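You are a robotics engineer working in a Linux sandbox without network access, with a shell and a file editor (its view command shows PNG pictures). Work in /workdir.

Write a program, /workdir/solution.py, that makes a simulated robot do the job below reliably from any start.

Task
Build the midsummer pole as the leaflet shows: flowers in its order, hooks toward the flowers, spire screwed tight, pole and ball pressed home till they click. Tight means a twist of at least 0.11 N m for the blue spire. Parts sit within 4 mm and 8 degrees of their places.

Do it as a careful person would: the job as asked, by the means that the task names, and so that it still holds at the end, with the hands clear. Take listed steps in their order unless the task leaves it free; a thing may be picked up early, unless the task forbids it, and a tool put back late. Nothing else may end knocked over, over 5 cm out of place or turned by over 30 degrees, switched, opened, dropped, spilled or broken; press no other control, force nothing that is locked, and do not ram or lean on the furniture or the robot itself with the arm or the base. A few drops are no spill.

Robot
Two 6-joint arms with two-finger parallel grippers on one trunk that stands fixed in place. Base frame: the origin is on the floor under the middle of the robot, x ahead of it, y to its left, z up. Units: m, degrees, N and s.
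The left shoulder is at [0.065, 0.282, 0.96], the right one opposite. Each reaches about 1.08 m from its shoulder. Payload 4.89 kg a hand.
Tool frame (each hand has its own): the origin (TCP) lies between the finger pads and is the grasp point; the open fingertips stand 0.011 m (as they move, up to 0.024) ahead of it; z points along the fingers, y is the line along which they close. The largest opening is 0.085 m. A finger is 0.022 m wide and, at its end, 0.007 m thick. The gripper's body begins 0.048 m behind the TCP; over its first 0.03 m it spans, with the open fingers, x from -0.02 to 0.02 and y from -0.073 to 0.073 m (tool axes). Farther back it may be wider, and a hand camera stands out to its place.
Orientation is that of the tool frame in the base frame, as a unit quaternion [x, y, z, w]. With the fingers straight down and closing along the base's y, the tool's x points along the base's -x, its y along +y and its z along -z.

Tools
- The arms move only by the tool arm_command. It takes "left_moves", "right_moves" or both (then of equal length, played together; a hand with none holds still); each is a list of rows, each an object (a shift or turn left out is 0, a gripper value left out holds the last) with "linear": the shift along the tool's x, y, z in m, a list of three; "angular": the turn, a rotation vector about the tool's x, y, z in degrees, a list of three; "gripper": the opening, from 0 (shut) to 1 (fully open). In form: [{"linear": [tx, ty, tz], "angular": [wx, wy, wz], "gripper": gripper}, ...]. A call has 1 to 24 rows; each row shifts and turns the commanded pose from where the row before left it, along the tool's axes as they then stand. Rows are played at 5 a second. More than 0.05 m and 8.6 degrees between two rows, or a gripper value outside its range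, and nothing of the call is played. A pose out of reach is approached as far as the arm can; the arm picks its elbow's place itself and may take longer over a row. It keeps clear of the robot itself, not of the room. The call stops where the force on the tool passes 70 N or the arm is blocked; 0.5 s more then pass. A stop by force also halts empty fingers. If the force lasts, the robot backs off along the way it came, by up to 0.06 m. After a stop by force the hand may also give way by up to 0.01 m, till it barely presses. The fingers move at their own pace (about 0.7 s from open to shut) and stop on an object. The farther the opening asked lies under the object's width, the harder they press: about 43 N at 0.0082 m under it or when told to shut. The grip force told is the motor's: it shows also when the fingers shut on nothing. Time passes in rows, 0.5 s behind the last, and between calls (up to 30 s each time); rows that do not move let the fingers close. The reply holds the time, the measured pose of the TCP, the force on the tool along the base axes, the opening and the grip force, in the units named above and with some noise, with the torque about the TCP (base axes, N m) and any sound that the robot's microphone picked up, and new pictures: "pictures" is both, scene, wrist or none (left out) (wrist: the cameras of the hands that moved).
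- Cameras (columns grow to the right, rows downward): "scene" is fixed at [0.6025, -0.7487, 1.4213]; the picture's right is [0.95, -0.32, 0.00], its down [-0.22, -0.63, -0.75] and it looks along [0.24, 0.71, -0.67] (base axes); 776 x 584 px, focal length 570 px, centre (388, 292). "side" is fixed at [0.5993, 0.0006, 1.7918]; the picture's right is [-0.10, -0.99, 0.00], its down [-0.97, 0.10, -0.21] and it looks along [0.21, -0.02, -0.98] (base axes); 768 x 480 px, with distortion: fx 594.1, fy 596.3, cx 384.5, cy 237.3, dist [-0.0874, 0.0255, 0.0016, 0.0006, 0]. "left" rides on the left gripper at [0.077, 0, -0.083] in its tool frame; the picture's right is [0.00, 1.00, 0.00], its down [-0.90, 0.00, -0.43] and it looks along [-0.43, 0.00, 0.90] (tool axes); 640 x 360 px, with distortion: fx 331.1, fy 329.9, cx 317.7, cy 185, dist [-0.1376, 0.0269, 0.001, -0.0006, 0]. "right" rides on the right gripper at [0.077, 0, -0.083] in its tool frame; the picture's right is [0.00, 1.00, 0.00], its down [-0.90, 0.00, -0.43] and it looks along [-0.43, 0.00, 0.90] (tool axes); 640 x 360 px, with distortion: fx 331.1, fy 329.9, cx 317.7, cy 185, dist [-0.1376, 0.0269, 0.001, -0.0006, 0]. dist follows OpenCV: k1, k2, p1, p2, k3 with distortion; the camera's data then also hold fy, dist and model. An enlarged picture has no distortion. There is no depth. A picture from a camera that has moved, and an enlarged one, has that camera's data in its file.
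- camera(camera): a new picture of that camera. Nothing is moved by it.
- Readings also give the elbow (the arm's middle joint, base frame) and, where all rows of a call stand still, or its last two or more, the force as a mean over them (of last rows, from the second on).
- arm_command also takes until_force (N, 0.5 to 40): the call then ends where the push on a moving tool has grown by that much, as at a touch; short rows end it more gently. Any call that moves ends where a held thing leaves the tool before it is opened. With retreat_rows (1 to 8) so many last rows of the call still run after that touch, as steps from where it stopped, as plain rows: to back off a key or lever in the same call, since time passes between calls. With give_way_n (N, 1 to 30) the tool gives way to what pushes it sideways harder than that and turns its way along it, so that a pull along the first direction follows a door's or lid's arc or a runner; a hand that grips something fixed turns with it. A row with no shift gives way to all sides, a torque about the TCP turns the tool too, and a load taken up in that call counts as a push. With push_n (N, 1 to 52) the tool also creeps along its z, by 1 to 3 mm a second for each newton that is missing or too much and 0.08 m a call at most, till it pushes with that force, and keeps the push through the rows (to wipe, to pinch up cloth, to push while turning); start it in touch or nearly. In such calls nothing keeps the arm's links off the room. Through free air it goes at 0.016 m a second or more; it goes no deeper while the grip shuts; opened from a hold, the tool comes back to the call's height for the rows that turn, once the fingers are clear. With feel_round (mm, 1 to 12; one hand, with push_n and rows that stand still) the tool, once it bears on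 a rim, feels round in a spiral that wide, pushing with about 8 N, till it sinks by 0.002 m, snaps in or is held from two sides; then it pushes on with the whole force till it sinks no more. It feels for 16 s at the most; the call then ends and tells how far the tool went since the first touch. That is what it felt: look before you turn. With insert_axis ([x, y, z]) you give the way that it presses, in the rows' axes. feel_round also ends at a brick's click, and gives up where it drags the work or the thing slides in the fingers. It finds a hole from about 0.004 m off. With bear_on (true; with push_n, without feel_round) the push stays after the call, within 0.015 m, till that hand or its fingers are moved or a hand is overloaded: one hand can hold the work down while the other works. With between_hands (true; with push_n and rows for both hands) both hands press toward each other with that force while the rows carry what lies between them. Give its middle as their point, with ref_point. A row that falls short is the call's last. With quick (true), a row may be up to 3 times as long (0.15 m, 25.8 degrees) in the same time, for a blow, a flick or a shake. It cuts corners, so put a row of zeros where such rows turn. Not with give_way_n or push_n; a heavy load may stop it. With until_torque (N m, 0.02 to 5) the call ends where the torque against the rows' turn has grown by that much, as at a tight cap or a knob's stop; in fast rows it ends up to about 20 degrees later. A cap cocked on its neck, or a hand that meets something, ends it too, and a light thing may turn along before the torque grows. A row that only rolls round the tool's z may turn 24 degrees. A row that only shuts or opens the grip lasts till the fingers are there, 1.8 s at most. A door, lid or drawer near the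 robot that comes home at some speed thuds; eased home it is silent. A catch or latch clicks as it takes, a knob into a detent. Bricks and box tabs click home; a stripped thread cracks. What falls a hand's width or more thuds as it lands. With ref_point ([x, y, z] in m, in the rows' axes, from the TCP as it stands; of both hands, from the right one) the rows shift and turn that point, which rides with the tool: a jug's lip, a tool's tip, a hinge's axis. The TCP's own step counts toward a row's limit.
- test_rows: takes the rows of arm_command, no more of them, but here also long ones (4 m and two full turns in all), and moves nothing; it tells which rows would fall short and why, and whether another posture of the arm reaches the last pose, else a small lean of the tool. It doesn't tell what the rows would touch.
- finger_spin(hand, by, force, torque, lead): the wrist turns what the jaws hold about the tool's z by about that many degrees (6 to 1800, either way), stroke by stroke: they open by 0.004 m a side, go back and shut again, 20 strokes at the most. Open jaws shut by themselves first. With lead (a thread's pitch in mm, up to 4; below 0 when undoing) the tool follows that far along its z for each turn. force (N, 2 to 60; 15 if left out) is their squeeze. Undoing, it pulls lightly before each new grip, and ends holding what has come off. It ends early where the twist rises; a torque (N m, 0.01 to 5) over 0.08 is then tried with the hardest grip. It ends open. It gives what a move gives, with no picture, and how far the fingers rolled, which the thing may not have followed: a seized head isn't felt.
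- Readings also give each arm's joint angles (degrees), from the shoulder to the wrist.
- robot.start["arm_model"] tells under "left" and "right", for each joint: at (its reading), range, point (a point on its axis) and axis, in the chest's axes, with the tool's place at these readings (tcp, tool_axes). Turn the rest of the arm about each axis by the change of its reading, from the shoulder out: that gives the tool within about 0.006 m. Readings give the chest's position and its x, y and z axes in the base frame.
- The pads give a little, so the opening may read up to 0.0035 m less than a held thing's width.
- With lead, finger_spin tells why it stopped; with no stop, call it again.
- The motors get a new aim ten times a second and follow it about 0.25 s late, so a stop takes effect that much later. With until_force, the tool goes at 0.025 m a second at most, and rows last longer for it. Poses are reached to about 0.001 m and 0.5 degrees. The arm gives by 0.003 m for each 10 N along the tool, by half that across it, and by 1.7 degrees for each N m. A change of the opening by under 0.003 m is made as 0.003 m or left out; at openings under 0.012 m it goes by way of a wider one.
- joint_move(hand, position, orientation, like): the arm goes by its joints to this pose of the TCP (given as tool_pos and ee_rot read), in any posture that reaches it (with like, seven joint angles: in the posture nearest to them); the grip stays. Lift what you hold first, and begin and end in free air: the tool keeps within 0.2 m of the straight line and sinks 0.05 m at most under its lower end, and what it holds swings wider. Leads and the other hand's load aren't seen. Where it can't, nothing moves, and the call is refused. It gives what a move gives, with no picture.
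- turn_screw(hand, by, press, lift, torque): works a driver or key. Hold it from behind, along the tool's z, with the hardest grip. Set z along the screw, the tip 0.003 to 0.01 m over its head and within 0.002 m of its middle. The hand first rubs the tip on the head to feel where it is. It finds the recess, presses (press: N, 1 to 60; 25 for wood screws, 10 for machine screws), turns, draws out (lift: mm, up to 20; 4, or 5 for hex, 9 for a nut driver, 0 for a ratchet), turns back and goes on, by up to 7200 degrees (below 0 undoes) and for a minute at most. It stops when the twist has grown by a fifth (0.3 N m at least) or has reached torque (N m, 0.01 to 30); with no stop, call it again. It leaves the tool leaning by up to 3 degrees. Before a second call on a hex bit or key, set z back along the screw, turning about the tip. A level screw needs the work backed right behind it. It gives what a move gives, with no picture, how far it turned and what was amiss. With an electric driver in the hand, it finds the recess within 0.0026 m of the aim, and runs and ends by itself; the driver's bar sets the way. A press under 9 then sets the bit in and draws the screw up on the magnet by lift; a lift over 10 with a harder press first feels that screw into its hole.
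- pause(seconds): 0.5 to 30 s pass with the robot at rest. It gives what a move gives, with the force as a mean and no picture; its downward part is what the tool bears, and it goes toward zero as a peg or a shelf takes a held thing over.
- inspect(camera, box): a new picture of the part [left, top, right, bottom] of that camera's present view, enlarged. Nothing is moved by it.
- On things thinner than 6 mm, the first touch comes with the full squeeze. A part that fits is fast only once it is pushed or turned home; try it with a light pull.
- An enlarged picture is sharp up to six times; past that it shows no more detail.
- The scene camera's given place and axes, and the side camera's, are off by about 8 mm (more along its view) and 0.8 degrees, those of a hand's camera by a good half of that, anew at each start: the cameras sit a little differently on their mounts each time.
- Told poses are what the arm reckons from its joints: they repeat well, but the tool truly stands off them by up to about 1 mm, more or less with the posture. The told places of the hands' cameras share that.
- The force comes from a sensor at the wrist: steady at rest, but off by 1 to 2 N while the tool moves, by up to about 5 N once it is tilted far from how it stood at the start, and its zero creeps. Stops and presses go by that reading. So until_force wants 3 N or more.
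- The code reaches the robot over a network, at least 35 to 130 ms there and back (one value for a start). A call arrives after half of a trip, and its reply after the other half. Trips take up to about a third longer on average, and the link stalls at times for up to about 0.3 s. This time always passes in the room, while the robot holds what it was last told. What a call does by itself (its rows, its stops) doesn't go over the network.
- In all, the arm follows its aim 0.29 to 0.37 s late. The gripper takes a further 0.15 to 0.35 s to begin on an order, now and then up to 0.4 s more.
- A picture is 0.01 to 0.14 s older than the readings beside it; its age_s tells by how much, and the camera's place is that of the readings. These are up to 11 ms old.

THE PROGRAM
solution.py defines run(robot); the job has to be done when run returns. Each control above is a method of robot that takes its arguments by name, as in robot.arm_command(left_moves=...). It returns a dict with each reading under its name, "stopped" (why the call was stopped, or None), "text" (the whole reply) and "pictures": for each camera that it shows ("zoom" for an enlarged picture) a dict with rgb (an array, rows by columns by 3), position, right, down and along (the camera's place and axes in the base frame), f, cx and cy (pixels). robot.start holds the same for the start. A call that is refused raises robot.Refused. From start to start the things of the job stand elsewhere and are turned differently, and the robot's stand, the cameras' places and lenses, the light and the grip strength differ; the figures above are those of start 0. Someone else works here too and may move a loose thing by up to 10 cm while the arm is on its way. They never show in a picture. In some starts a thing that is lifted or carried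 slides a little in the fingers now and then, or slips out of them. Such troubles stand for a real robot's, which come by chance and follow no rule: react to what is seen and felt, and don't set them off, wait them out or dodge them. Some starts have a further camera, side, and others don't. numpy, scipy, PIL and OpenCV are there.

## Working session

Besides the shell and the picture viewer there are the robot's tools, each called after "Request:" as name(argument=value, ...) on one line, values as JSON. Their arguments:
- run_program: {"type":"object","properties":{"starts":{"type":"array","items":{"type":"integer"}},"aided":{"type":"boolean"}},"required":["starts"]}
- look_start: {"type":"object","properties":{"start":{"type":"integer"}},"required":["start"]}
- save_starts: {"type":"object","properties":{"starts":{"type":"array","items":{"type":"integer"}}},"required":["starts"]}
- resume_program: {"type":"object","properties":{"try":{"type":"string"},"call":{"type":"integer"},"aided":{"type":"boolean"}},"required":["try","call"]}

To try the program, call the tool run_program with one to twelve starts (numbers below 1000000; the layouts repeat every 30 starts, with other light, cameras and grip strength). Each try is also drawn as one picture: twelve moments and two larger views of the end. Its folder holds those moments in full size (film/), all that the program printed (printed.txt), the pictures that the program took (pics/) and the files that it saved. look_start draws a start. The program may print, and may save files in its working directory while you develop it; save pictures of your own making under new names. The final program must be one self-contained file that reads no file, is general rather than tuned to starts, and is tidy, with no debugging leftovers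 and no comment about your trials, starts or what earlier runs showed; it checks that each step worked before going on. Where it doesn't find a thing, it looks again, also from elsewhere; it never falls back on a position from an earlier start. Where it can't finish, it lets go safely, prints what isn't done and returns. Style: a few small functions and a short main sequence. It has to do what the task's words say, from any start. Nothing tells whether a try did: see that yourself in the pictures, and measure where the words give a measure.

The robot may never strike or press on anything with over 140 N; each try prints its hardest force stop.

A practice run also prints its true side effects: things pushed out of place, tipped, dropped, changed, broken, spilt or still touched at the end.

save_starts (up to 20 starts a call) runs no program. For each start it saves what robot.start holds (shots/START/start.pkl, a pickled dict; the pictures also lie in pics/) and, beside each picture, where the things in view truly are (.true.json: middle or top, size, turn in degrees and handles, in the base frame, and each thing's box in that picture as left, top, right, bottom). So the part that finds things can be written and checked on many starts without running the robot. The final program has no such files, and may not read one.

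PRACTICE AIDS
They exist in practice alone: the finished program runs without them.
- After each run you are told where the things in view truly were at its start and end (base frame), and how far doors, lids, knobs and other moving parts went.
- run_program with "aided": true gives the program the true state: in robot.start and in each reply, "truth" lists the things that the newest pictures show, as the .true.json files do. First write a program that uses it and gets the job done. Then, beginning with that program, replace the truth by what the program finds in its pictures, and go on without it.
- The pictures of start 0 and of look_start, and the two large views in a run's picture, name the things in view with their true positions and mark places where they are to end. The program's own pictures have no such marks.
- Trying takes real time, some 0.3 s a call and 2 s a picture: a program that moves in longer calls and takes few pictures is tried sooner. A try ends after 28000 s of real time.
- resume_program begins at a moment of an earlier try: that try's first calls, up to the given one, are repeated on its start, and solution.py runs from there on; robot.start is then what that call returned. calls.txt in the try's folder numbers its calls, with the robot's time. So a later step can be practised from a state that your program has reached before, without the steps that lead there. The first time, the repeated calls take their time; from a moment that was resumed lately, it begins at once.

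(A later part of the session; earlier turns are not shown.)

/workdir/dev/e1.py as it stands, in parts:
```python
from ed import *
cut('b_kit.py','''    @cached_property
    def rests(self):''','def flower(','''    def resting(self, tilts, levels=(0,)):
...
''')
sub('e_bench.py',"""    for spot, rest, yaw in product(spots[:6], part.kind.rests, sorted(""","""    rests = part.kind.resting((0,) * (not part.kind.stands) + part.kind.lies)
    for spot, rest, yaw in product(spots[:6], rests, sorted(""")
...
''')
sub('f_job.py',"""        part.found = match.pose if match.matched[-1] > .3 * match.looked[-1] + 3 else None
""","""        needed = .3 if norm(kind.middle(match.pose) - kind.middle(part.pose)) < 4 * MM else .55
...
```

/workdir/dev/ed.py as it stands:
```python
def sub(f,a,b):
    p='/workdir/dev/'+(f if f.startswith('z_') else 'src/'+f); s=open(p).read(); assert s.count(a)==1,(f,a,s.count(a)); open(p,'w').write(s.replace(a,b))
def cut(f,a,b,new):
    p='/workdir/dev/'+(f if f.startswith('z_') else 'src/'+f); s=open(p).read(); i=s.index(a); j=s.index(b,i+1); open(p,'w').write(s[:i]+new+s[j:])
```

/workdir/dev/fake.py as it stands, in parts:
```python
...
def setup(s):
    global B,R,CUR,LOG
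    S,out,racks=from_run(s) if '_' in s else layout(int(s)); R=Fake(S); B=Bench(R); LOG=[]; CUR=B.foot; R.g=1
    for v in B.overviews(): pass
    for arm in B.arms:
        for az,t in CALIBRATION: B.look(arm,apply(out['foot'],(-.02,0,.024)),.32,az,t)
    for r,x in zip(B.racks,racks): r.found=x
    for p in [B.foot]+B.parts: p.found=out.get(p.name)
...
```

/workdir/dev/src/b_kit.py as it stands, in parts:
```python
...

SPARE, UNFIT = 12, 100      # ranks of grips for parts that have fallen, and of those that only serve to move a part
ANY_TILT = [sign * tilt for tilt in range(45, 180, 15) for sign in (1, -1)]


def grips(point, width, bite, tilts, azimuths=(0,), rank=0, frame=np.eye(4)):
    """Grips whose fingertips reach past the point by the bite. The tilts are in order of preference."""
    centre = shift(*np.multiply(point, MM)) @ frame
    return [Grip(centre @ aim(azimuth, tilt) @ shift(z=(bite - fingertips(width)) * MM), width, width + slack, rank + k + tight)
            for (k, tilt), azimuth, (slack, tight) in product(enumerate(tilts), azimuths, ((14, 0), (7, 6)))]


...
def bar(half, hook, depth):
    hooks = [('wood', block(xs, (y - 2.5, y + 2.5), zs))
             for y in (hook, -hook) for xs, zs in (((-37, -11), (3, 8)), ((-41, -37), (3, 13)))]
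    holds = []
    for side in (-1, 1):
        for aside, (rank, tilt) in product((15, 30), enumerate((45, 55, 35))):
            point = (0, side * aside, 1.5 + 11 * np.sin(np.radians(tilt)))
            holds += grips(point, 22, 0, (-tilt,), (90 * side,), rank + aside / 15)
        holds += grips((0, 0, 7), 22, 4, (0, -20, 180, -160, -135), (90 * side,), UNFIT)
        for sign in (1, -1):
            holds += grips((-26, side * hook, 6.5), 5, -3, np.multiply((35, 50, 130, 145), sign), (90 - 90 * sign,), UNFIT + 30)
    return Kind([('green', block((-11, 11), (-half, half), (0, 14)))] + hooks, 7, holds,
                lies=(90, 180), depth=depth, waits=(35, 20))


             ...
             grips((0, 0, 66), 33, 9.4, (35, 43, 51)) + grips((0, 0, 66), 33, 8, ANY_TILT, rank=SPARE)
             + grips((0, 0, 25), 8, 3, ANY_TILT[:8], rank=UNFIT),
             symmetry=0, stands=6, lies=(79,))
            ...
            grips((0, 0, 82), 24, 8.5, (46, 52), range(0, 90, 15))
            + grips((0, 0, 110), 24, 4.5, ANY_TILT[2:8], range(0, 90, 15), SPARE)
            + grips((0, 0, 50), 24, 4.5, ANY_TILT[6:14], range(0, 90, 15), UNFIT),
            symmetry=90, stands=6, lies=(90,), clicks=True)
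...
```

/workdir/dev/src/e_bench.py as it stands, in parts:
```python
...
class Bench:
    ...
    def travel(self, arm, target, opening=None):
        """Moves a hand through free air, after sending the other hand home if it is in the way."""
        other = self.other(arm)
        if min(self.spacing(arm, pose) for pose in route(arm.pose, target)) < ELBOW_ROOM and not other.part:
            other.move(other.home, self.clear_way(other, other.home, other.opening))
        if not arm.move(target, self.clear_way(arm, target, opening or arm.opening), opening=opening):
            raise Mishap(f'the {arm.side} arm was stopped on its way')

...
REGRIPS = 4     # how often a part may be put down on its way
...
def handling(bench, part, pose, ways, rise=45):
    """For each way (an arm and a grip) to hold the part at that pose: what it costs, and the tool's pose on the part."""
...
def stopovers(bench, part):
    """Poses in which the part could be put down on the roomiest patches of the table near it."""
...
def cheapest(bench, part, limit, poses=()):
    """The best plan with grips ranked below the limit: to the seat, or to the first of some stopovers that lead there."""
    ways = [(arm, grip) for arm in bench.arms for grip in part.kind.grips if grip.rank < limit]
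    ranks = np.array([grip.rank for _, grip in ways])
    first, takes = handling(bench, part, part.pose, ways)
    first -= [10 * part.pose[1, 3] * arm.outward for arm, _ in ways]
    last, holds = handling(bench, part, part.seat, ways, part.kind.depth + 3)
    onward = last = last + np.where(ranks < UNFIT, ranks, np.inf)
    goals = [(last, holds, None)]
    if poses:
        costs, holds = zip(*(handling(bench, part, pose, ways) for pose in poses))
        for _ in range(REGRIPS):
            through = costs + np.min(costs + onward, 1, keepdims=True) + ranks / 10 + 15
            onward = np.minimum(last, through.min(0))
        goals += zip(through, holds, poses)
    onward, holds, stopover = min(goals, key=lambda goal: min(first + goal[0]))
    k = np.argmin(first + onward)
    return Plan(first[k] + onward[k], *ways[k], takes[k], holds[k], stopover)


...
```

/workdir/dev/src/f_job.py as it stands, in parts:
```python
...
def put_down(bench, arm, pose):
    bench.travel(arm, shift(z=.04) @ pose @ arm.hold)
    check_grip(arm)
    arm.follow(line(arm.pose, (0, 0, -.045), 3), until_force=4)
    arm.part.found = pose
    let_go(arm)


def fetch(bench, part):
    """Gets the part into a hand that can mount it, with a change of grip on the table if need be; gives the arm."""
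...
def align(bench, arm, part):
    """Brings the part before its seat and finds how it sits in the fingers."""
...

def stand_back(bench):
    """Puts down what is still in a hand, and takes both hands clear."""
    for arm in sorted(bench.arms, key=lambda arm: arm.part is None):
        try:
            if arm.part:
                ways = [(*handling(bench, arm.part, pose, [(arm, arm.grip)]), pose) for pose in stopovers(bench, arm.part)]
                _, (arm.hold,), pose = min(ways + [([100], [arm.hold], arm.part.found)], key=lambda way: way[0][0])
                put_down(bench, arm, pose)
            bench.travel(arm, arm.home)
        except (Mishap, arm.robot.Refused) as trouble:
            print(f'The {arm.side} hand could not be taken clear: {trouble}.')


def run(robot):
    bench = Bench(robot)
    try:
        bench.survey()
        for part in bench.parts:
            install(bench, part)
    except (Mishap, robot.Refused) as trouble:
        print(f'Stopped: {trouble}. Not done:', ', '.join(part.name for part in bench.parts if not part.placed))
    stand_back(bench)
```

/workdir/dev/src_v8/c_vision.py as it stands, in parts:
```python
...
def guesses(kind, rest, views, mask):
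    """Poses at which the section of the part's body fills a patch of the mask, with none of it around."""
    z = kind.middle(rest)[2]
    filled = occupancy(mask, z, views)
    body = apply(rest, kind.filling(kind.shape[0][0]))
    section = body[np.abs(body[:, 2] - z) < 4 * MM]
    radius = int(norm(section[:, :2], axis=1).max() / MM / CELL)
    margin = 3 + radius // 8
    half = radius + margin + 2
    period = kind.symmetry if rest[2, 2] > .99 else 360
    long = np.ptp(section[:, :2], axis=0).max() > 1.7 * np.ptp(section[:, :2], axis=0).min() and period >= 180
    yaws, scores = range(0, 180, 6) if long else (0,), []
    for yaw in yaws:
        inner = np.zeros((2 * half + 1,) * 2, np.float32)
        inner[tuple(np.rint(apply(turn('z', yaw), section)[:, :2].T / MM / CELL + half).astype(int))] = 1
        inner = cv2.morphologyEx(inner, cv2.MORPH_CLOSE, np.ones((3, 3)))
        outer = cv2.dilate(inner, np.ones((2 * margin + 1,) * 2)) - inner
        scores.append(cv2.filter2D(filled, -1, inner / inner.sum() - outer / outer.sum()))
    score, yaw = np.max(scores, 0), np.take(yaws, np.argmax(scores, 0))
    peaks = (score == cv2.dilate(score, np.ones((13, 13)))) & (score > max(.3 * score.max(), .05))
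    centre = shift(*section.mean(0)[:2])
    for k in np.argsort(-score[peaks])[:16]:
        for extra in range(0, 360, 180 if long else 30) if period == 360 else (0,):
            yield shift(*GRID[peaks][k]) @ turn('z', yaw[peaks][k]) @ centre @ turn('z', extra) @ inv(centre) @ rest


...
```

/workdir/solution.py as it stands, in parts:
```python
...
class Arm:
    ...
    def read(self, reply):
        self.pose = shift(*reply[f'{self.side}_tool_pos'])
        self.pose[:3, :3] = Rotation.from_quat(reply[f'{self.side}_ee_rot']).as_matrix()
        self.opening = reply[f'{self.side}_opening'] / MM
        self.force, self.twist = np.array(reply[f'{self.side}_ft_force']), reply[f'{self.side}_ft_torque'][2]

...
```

```bash
cd /workdir/dev; export OMP_NUM_THREADS=1; python - <<'E'
from ed import *
cut('b_kit.py',"SPARE, UNFIT = 12","def grips(",'''SPARE = 12      # rank of grips for parts that have fallen
UNFIT = 100     # and of those that only serve to move a part


def either_way(least=45, most=165):
    """Tilts with the camera underneath and with the camera on top."""
    return [sign * tilt for tilt in range(least, most + 1, 15) for sign in (1, -1)]


''')
p='src/b_kit.py'; s=open(p).read()
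for a,b in (("ANY_TILT[:8]","either_way(45, 90)"),("ANY_TILT[2:8]","either_way(60, 90)"),("ANY_TILT[6:14]","either_way(90, 135)"),("ANY_TILT","either_way()")): s=s.replace(a,b)
open(p,'w').write(s)
sub('b_kit.py',"""    holds = []
    for side in (-1, 1):""","""    holds = []
    for side in (-1, 1):    # slanting in from an end, else across the middle, else by a hook""")
sub('c_vision.py',"    long = np.ptp(section[:, :2], axis=0).max() > 1.7 * np.ptp(section[:, :2], axis=0).min() and period >= 180\n",
"    width, length = sorted(np.ptp(section[:, :2], axis=0))\n    long = length > 1.7 * width and period >= 180\n")
cut('e_bench.py',"    last, holds = handling(bench, part, part.seat","    k = np.argmin(",'''    direct, holds = handling(bench, part, part.seat, ways, part.kind.depth + 3)
    direct += np.where(ranks < UNFIT, ranks, np.inf)
    goals = [(direct, holds, None)]
    if poses:
        costs, holds = zip(*(handling(bench, part, pose, ways) for pose in poses))
        onward = direct     # what is left to do once the part is held in each way
        for _ in range(REGRIPS):
            by_stopover = costs + np.min(costs + onward, 1, keepdims=True) + ranks / 10 + 15
            onward = np.minimum(direct, by_stopover.min(0))
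        goals += zip(by_stopover, holds, poses)
    onward, holds, stopover = min(goals, key=lambda goal: min(first + goal[0]))
''')
cut('f_job.py',"def stand_back(","def run(",'''def lay_aside(bench, arm):
    """Puts the held part down on a free patch of the table, or else where it came from."""
    for pose in stopovers(bench, arm.part):
        _, (hold,) = handling(bench, arm.part, pose, [(arm, arm.grip)])
        if hold is not None:
            arm.hold = hold
            return put_down(bench, arm, pose)
    put_down(bench, arm, arm.part.found)


def stand_back(bench):
    """Puts down what is still in a hand, and takes both hands clear."""
    for arm in sorted(bench.arms, key=lambda arm: arm.part is None):
        try:
            if arm.part:
                lay_aside(bench, arm)
            bench.travel(arm, arm.home)
        except (Mishap, arm.robot.Refused) as trouble:
            print(f'The {arm.side} hand could not be taken clear: {trouble}.')


''')
E
cat > t29.py <<'E'
exec(open('/workdir/dev/fake.py').read().split("if __name__")[0])
for k in (0,7,9,10,11,13,14,16):
    setup('031_start42')
    for j,p in enumerate(B.parts): p.placed=j<k
    CUR=B.parts[k]; arm=fetch(B,CUR); align(B,arm,CUR); t=time.time(); stand_back(B); print(CUR.name,CUR.found[:3,3],CUR.found[:3,2],R.bad,'%.0f'%(time.time()-t),flush=True)
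E
python t29.py; ./build.sh; python -m pyflakes ../solution.py 2>&1 | head; awk 'length>125' ../solution.py | wc -l;  awk '{ if (length>m) m=length } END {print m}' ../solution.py
```

```text
white flower [0.86 0.2  0.75] [0. 0. 1.] set() 0
left birch [ 0.63 -0.19  0.74] [0.85 0.49 0.19] set() 0
pole [ 1.06 -0.33  0.75] [-0. -0.  1.] {'reach right pole'} 2
long bar [ 0.74 -0.36  0.74] [0. 0. 1.] set() 0
sleeve [ 0.84 -0.44  0.74] [0. 0. 1.] set() 0
spire [ 0.69 -0.12  0.74] [0. 0. 1.] set() 0
ball [0.69 0.   0.74] [0. 0. 1.] set() 0
large right wreath [0.73 0.31 0.75] [-0.  0.  1.] {'reach left large right wreath'} 4
1218 solution.py
python3.13: No module named pyflakes
4
128
```

```bash
cd /workdir; python - <<'E'
import ast,collections,re
s=open('solution.py').read(); t=ast.parse(s); names=collections.Counter(re.findall(r'[A-Za-z_]\w*',s))
d=set()
for n in ast.walk(t):
    if isinstance(n,(ast.FunctionDef,ast.ClassDef)): d.add(n.name)
    elif isinstance(n,ast.Name) and isinstance(n.ctx,ast.Store): d.add(n.id)
    elif isinstance(n,ast.alias): d.add(n.asname or n.name)
    elif isinstance(n,ast.Attribute) and isinstance(n.ctx,ast.Store): d.add(n.attr)
print([x for x in d if names[x]<2])
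for f in ast.walk(t):
    if isinstance(f,ast.FunctionDef):
        used={n.id for n in ast.walk(f) if isinstance(n,ast.Name) and isinstance(n.ctx,ast.Load)}
        u=[a.arg for a in f.args.args if a.arg not in used and a.arg!='self']+[n.id for n in ast.walk(f) if isinstance(n,ast.Name) and isinstance(n.ctx,ast.Store) and n.id not in used and n.id!='_']
        if u: print(f.name,u)
print(sorted(((f.end_lineno-f.lineno+1,f.name) for f in ast.walk(t) if isinstance(f,ast.FunctionDef)),reverse=True)[:8])
E
awk 'length>122 {print NR": "$0}' solution.py; sed -n '/def vacancy/,/def find_foot/p' solution.py
```

```text
['run']
[(30, 'edges'), (27, 'stroke'), (25, 'outline'), (25, 'guesses'), (23, 'calibrate'), (22, 'fit'), (22, 'clear_way'), (20, 'lower')]
146:     return [Grip(centre @ aim(azimuth, tilt) @ shift(z=(bite - fingertips(width)) * MM), width, width + slack, rank + k + tight)
197:         return [shift(z=TABLE + level * MM - apply(pose, self.solid)[:, 2].min()) @ pose for level in levels for pose in poses]
220:             holds += grips((-26, side * hook, 6.5), 5, -3, np.multiply((35, 50, 130, 145), sign), (90 - 90 * sign,), UNFIT + 30)
235:     return Kind([('wood', block((-depth / 2, depth / 2), (-width / 2, width / 2), (0, height)))], height / 2, symmetry=180)
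244: BIRCH = Kind([('green', lathe((4.5, 48), (12.3, 54), (16.4, 61), (16.8, 67), (15.5, 77), (12.6, 86), (7.3, 95), (2, 100.5))),
250:              ('wood', square((5, 162), (5, 231), (3.4, 233.5))), ('steel', lathe((2.6, 234), (2.6, 246), (1.5, 247.7)))], 90,
259: SPIRE = Kind([('blue', lathe((13, 0), (13.6, 1), (13.6, 16), (7.1, 36))), ('wood', lathe((3.5, 36), (3.5, 46), (2.3, 48)))], 10,
301:         pole, long_bar, Part('sleeve', SLEEVE, pole, (0, 0, 176)), short_bar, spire, Part('ball', BALL, spire, (0, 0, 36)),
    def vacancy(self, kind):
        """A test of whether such a part, at some pose, would rest on something without being in it."""
        tree = cKDTree(self.obstacles())

        def vacant(pose):
            body = apply(pose, kind.solid)
            below = (*kind.middle(pose)[:2], body[:, 2].min())
            borne = below[2] < TABLE + .012 or tree.query(below)[0] < 6 * MM
            return borne and np.mean(tree.query(body, distance_upper_bound=4 * MM)[0] < 1) < .4
        return vacant

    def take_stock(self, views):
        """Finds the racks and the loose parts that stand as supplied, the surest first."""
        loose = self.racks + [part for part in self.parts if not part.placed]
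        for part in loose:
            part.found = None
        matches = [(kind, match) for kind in dict.fromkeys(part.kind for part in loose)
                   for match in search(kind, views, possible=self.vacancy(kind)) if match.share > .38]
        for kind, match in sorted(matches, key=lambda pair: -pair[1].share):
            part = next((part for part in loose if part.kind is kind and part.found is None), None)
            taken = [other.kind.middle(other.found) for other in loose[len(RACKS):] if other.found is not None]
            if part and self.vacancy(kind)(match.pose) and (kind in RACKS or apart(kind.middle(match.pose), taken, .045)):
                part.found = match.pose

    def examine(self, kind, spot):
        """Looks at the spot from three sides for such a part, which may lean any way."""
        arm, vacant = self.arms[int(spot[1] < self.foot.pose[1, 3])], self.vacancy(kind)
        views = [self.look(arm, spot, .24, azimuth, tilt, .06 + np.ptp(kind.solid, axis=0).max())
                 for azimuth, tilt in ((-55, 20), (0, -5), (45, 15))]
        leads = search(kind, views, kind.resting({*kind.lies, *range(0, 181, 30)}, (0, 11, 24)),
                       lambda pose: norm(kind.middle(pose) - spot) < .05 and vacant(pose))
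        matches = [fit_freely(kind, lead.pose, views) for lead in leads[:10]]
        return best_of(match for match in matches if vacant(match.pose))

    def find(self, part):
        """Looks for a part that is not where it was: it may lie any way up on the table, the foot or a rack."""
        kind, spots = part.kind, []
        for views in self.overviews():
            self.take_stock(views)
            part.found = None
            leads = search(kind, views, kind.resting((0, *kind.lies), (0, 24)), self.vacancy(kind))
            best, most = Match(), len(spots) + 6
            for spot in (kind.middle(lead.pose) for lead in leads if lead.share > .17):
                if best.share < .62 and len(spots) < most and apart(spot, spots, .03):
                    best = best_of([best, self.examine(kind, spot)])
                    spots.append(spot)
            if best.share > .45:
                part.found = best.pose
                return
        raise Mishap(f'the {part.name} is not found')

    def find_foot(self, views):
```

```bash
cd /workdir; ls; cat dev/build.sh; wc -l solution.py; awk 'length>120{print FILENAME": "FNR": "length}' dev/src/*.py
```

```text
__pycache__
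dev
pics
runs
shots
solution.py
start0
#!/bin/bash
# build.sh            -> clean solution.py ; build.sh "dict(...)" -> with the development wrapper
cd /workdir; cat dev/src/[a-y]_*.py > solution.py
if [ -n "$1" ]; then printf '\n\nOPTS = %s\n' "$1" >> solution.py; cat dev/z_dev.py >> solution.py; fi
python -m py_compile solution.py && wc -l solution.py
1218 solution.py
dev/src/b_kit.py: 49: 128
dev/src/b_kit.py: 100: 127
dev/src/b_kit.py: 123: 128
dev/src/b_kit.py: 134: 122
dev/src/b_kit.py: 138: 123
dev/src/b_kit.py: 147: 125
dev/src/b_kit.py: 153: 125
dev/src/b_kit.py: 162: 128
dev/src/b_kit.py: 202: 122
dev/src/b_kit.py: 204: 123
dev/src/c_vision.py: 14: 121
dev/src/c_vision.py: 156: 122
dev/src/e_bench.py: 97: 122
dev/src/e_bench.py: 170: 121
dev/src/e_bench.py: 205: 122
```

```bash
cd /workdir; sed -n 1,330p solution.py
```

```text
"""Builds the midsummer pole kit with two arms.

One arm carries each part while the other watches from the side. Parts are located by fitting
their outlines to the pictures of the hand cameras.

Poses are 4 x 4 matrices in the base frame. A part's own frame has its origin in the middle of
its underside, z up and x away from the robot.
"""
from dataclasses import dataclass
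from functools import cache, cached_property
from itertools import islice, product

import cv2
import numpy as np
from numpy.linalg import inv, norm
from scipy.linalg import block_diag
from scipy.ndimage import uniform_filter1d
from scipy.optimize import least_squares
from scipy.spatial import Delaunay, cKDTree
from scipy.spatial.distance import cdist
from scipy.spatial.transform import Rotation

MM = 0.001
TABLE = 0.74


class Mishap(Exception):
    """A step did not work out."""


# ---------------------------------------------------------------- geometry

def shift(x=0.0, y=0.0, z=0.0):
    pose = np.eye(4)
    pose[:3, 3] = x, y, z
    return pose


def turn(axes, *degrees):
    pose = np.eye(4)
    pose[:3, :3] = Rotation.from_euler(axes, np.squeeze(degrees), degrees=True).as_matrix()
    return pose


def nudge(six):
    """The pose given by a shift and a rotation vector."""
    pose = shift(*six[:3])
    pose[:3, :3] = Rotation.from_rotvec(six[3:]).as_matrix()
    return pose


def as_six(pose):
    return np.r_[pose[:3, 3], Rotation.from_matrix(pose[:3, :3]).as_rotvec()]


def apply(pose, points):
    return np.asarray(points) @ pose[:3, :3].T + pose[:3, 3]


def close(first, second, millimetres, degrees):
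    six = as_six(inv(first) @ second)
    return norm(six[:3]) <= millimetres * MM and norm(six[3:]) <= np.radians(degrees)


def apart(point, others, distance):
    return all(norm(point - other) > distance for other in others)


def aim(azimuth, tilt):
    """Tool orientation: fingers tilted from straight down toward the azimuth, camera underneath."""
    return turn('ZY', azimuth, 180 - tilt)


def heading(direction):
    return np.degrees(np.arctan2(direction[1], direction[0]))


def route(start, end, bulge=(0, 0, 0), step=45):
    """Poses, at most a step (mm) apart, on a smooth way from start to end that swings out by the bulge."""
    way, bulge, down = (end - start)[:3, 3], np.array(bulge), aim(0, 0)
    first, last = (Rotation.from_matrix((pose @ down)[:3, :3]).as_euler('ZXY', degrees=True) for pose in (start, end))
    speed = max(norm(6 * u * (1 - u) * way + 3 * (1 - 2 * u) * bulge) for u in np.linspace(0, 1, 9))
    rows = int(max(speed / (step * MM), 1.5 * norm(last - first) / 7.5, 1)) + 1
    poses = []
    for u in np.linspace(0, 1, rows + 1)[1:]:
        share = u * u * (3 - 2 * u)
        poses.append(shift(*start[:3, 3] + share * way + 3 * u * (1 - u) * bulge)
                     @ turn('ZXY', first + share * (last - first)) @ down)
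    return poses


def line(start, way, step):
    """Poses from start along the way (m), about step (mm) apart."""
    rows = int(np.ceil(norm(way) / (step * MM)))
    return [shift(*np.multiply(way, k / rows)) @ start for k in range(1, rows + 1)]


# ---------------------------------------------------------------- the kit (sizes in mm)

def block(xs, ys, zs):
    return np.array(list(product(xs, ys, zs))) * MM


def square(*levels):
    """The corners of squares (half width, height) about the z axis."""
    return np.vstack([block((-half, half), (-half, half), (z,)) for half, z in levels])


def lathe(*rings, at=(0, 0), sides=24):
    """Points on rings (radius, height) about an upright axis."""
    angles = np.arange(sides) * 2 * np.pi / sides
    return np.array([(at[0] + r * np.cos(a), at[1] + r * np.sin(a), z) for r, z in rings for a in angles]) * MM


def globe(radius, height, lowest=0, step=15):
    angles = np.radians(range(lowest, 181, step))
    return lathe(*zip(radius * np.sin(angles), height - radius * np.cos(angles)), sides=360 // step)


def fingertips(opening):
    """How far the fingertips stand ahead of the TCP at this opening."""
    return 24 - 13 * (opening / 85) ** 1.7


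@dataclass(eq=False)
class Grip:
    """One way to hold a part."""
    pose: np.ndarray    # of the tool, in the part's frame
    width: float
    opening: float      # before and after
    rank: float         # how poor it is for mounting


SPARE = 12      # rank of grips for parts that have fallen
UNFIT = 100     # and of those that only serve to move a part


def either_way(least=45, most=165):
    """Tilts with the camera underneath and with the camera on top."""
    return [sign * tilt for tilt in range(least, most + 1, 15) for sign in (1, -1)]


def grips(point, width, bite, tilts, azimuths=(0,), rank=0, frame=np.eye(4)):
    """Grips whose fingertips reach past the point by the bite. The tilts are in order of preference."""
    centre = shift(*np.multiply(point, MM)) @ frame
    return [Grip(centre @ aim(azimuth, tilt) @ shift(z=(bite - fingertips(width)) * MM), width, width + slack, rank + k + tight)
            for (k, tilt), azimuth, (slack, tight) in product(enumerate(tilts), azimuths, ((14, 0), (7, 6)))]


MARKS = ('hole', 'heart')   # flat pieces that lie inside a part's outline


@dataclass(eq=False)
class Kind:
    """What the program knows about one kind of part."""
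    shape: list             # convex pieces, each a colour and its corners; the first is the body
    waist: float            # height of the body's middle
    grips: list = ()
    symmetry: int = 360     # turn about z that leaves it the same; 0 if it is round
    twins: list = ()        # further turns, about its middle, that leave it the same
    stands: float = 0       # height of its underside over the table, as supplied
    lies: tuple = ()        # tilts about y at which it can come to rest
    depth: float = 18       # how far it goes in or on
    waits: tuple = (0, 22)  # where it is held to be measured: in front of its seat, and over its entry
    clicks: bool = False

    def middle(self, pose):
        return apply(pose, (0, 0, self.waist * MM))

    def filling(self, *colours):
        """Points that fill the part's pieces of these colours."""
        clouds = []
        for cloud in (cloud for colour, cloud in self.shape if colour in colours):
            low, high = cloud.min(0) / MM, cloud.max(0) / MM
            spacing = 7 if min(high[:2] - low[:2]) > 50 else 4
            grid = block(*[np.linspace(a, b, int((b - a) / spacing) + 2) for a, b in zip(low, high)])
            clouds += [cloud[::len(cloud) // 60 + 1], grid[Delaunay(cloud).find_simplex(grid, tol=1e-6) >= 0]]
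        return np.vstack(clouds)

    @cached_property
    def solid(self):
        return self.filling(*{colour for colour, _ in self.shape} - set(MARKS))

    @cached_property
    def turns(self):
        middle = shift(z=self.waist * MM)
        return np.array([middle @ twin @ turn('z', angle) @ inv(middle)
                         for twin in (np.eye(4), *self.twins) for angle in range(0, 360, self.symmetry or 15)])

    @cached_property
    def supplied(self):
        return shift(z=TABLE + self.stands * MM)

    def resting(self, tilts, levels=(0,)):
        """Its poses with these tilts about y, at these levels over the table, with the middle over the origin."""
        poses = [turn('y', tilt) @ shift(z=-self.waist * MM) for tilt in tilts]
        return [shift(z=TABLE + level * MM - apply(pose, self.solid)[:, 2].min()) @ pose for level in levels for pose in poses]


def flower(colour):
    petals = [(colour, lathe((4.6, 47), (4.6, 57), at=(8.4 * np.sin(a), 8.4 * np.cos(a)), sides=12))
              for a in np.radians(range(0, 360, 60))]
    heart = [('heart', lathe((4.3, 58)))] * (colour == 'white')    # white petals hardly stand out from the table
    around = range(0, 60, 15)
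    holds = (grips((0, 0, 52), 26, 8.3, (30, 38, 46), around) + grips((0, 0, 52), 26, 4, either_way(), around, SPARE)
             + grips((0, 0, 32), 8, 3, either_way(), around, SPARE + 6))
    return Kind(petals + heart + [('wood', lathe((3, 0), (4, 1.5), (4, 47)))], 52, holds, 60, stands=6, lies=(80, 180))


def bar(half, hook, depth):
    hooks = [('wood', block(xs, (y - 2.5, y + 2.5), zs))
             for y in (hook, -hook) for xs, zs in (((-37, -11), (3, 8)), ((-41, -37), (3, 13)))]
    holds = []
    for side in (-1, 1):    # slanting in from an end, else across the middle, else by a hook
        for aside, (rank, tilt) in product((15, 30), enumerate((45, 55, 35))):
            point = (0, side * aside, 1.5 + 11 * np.sin(np.radians(tilt)))
            holds += grips(point, 22, 0, (-tilt,), (90 * side,), rank + aside / 15)
        holds += grips((0, 0, 7), 22, 4, (0, -20, 180, -160, -135), (90 * side,), UNFIT)
        for sign in (1, -1):
            holds += grips((-26, side * hook, 6.5), 5, -3, np.multiply((35, 50, 130, 145), sign), (90 - 90 * sign,), UNFIT + 30)
    return Kind([('green', block((-11, 11), (-half, half), (0, 14)))] + hooks, 7, holds,
                lies=(90, 180), depth=depth, waits=(35, 20))


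def wreath(radius):
    beads = [globe(4.75, 0, step=30) + np.array([0, np.sin(a), np.cos(a)]) * (radius - 4.2) * MM + (0, 0, radius * MM)
             for a in np.radians(range(0, 361, 20))]
    holds = (grips((0, 0, radius), 2 * radius, 4.5, (40, 46, 52))
             + grips((0, 0, radius), 2 * radius, 2.2, (80, -80, 90, -90), rank=SPARE))
    return Kind([('green', np.vstack(pair)) for pair in zip(beads, beads[1:])], radius, holds, 180,
                [turn('x', angle) for angle in range(15, 360, 15)], stands=6, lies=(90,), depth=radius - 7, waits=(34, 0))


def rack(depth, width, height):
    return Kind([('wood', block((-depth / 2, depth / 2), (-width / 2, width / 2), (0, height)))], height / 2, symmetry=180)


FLOWER_ORDER = ('white', 'blue', 'yellow', 'pink', 'red', 'purple', 'orange')
FLOWER_HOLES = [(-66, 37 * k) for k in range(3, -4, -1)]
BIRCH_HOLES = [(20, 105), (20, -105)]
RACKS = rack(103, 230, 24), rack(89, 230, 24), rack(56, 270, 11)
FOOT = Kind([('green', block((-88, 48), (-135, 135), (6, 24))), ('hole', square((7.4, 24)))]
            + [('hole', lathe((4.4, 24), at=hole)) for hole in FLOWER_HOLES + BIRCH_HOLES], 24)
BIRCH = Kind([('green', lathe((4.5, 48), (12.3, 54), (16.4, 61), (16.8, 67), (15.5, 77), (12.6, 86), (7.3, 95), (2, 100.5))),
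              ('pale', lathe((3, 0), (4, 1.5), (4, 48)))], 68,
             grips((0, 0, 66), 33, 9.4, (35, 43, 51)) + grips((0, 0, 66), 33, 8, either_way(), rank=SPARE)
             + grips((0, 0, 25), 8, 3, either_way(45, 90), rank=UNFIT),
             symmetry=0, stands=6, lies=(79,))
POLE = Kind([('green', lathe((11.9, 18), (11.9, 162))), ('wood', square((6, 0), (7, 2), (7, 18))),
             ('wood', square((5, 162), (5, 231), (3.4, 233.5))), ('steel', lathe((2.6, 234), (2.6, 246), (1.5, 247.7)))], 90,
            grips((0, 0, 82), 24, 8.5, (46, 52), range(0, 90, 15))
            + grips((0, 0, 110), 24, 4.5, either_way(60, 90), range(0, 90, 15), SPARE)
            + grips((0, 0, 50), 24, 4.5, either_way(90, 135), range(0, 90, 15), UNFIT),
            symmetry=90, stands=6, lies=(90,), clicks=True)
SLEEVE = Kind([('green', lathe((12, 0), (12, 46)))], 23,
              grips((0, 0, 35), 23, 8.6, (35, 43, 51)) + grips((0, 0, 31), 23, 4.5, either_way(45, 90), rank=SPARE)
              + grips((0, 0, 23), 46, 5, (0,), rank=UNFIT, frame=turn('x', 90)),
              symmetry=0, twins=[turn('x', 180)], lies=(90,), depth=72)
SPIRE = Kind([('blue', lathe((13, 0), (13.6, 1), (13.6, 16), (7.1, 36))), ('wood', lathe((3.5, 36), (3.5, 46), (2.3, 48)))], 10,
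             grips((3, 0, 19.5), 27, 8.1, (33,)) + grips((0, 0, 13), 27, 5, either_way(), rank=UNFIT),
             symmetry=0, lies=(90, 108), depth=12)
BALL = Kind([('yellow', globe(12.6, 14.1, 45)), ('yellow', lathe((8.6, 0), (8.6, 5)))], 14.1,
            grips((0, 0, 14.4), 25.4, 6.9, (35, 42)) + grips((0, 0, 14.1), 25.4, 5, either_way(), rank=SPARE),
            symmetry=0, lies=(72, 110, 145, 180), depth=12, clicks=True)
LONG_BAR, SHORT_BAR = BARS = bar(104, 92, 86), bar(54, 42, 26)
LARGE_WREATH, SMALL_WREATH = wreath(25.3), wreath(20.4)


@dataclass(eq=False)
class Part:
    name: str
    kind: Kind
    parent: 'Part' = None
    offset: tuple = ()          # of its seat from the parent's origin
    found: np.ndarray = None    # where it was last seen
    placed: bool = False
    slack: tuple = (0,) * 6     # how it sits off its seat, within its play

    @property
    def seat(self):
        return self.parent.pose @ shift(*np.multiply(self.offset, MM))

    @property
    def pose(self):
        return self.seat @ nudge(self.slack) if self.placed else self.found

    def settle(self, pose):
        """Notes that it is mounted, and just how."""
        self.slack, self.placed = as_six(inv(self.seat) @ pose) * (1, 1, 0, 0, 0, 1), True


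def leaflet():
    """The foot, and the parts in the order in which the leaflet mounts them."""
    foot = Part('foot', FOOT)
    pole = Part('pole', POLE, foot, (0, 0, 6))
    long_bar, short_bar = Part('long bar', LONG_BAR, pole, (0, 0, 162)), Part('short bar', SHORT_BAR, pole, (0, 0, 222))
    spire = Part('spire', SPIRE, pole, (0, 0, 236))
    return foot, [
        *(Part(f'{colour} flower', flower(colour), foot, (*hole, 6)) for colour, hole in zip(FLOWER_ORDER, FLOWER_HOLES)),
        *(Part(f'{side} birch', BIRCH, foot, (*hole, 6)) for side, hole in zip(('left', 'right'), BIRCH_HOLES)),
        pole, long_bar, Part('sleeve', SLEEVE, pole, (0, 0, 176)), short_bar, spire, Part('ball', BALL, spire, (0, 0, 36)),
        Part('large left wreath', LARGE_WREATH, long_bar, (-25, 92, -34.8)),
        Part('large right wreath', LARGE_WREATH, long_bar, (-25, -92, -34.8)),
        Part('small left wreath', SMALL_WREATH, short_bar, (-25, 42, -25)),
        Part('small right wreath', SMALL_WREATH, short_bar, (-25, -42, -25))]


# ---------------------------------------------------------------- seeing

# hue from, hue to, saturation from, saturation to, least brightness (the table's being 1)
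COLOURS = {
    'green': (62, 150, .27, 1, .04), 'wood': (20, 64, .15, .56, .15), 'blue': (205, 240, .38, 1, .04),
    'purple': (252, 300, .3, 1, .04), 'pink': (312, 352, .2, 1, .2), 'red': (-8, 12, .6, 1, .12),
    'orange': (15, 32, .58, 1, .12), 'yellow': (34, 60, .52, 1, .08), 'white': (0, 360, 0, .2, .4),
    'pale': (0, 360, 0, .28, .25), 'heart': (34, 60, .3, 1, .2), 'steel': (0, 360, 0, .3, 0),
}


def camera_pose(picture):
    pose = shift(*picture['position'])
    pose[:3, :3] = Rotation.from_matrix(np.transpose([picture[axis] for axis in ('right', 'down', 'along')])).as_matrix()
    return pose


def sample(image, pixels, outside=0):
    pixels = np.float32(pixels)
    return cv2.remap(image, pixels[..., 0], pixels[..., 1], cv2.INTER_LINEAR, borderValue=outside)


class View:
```

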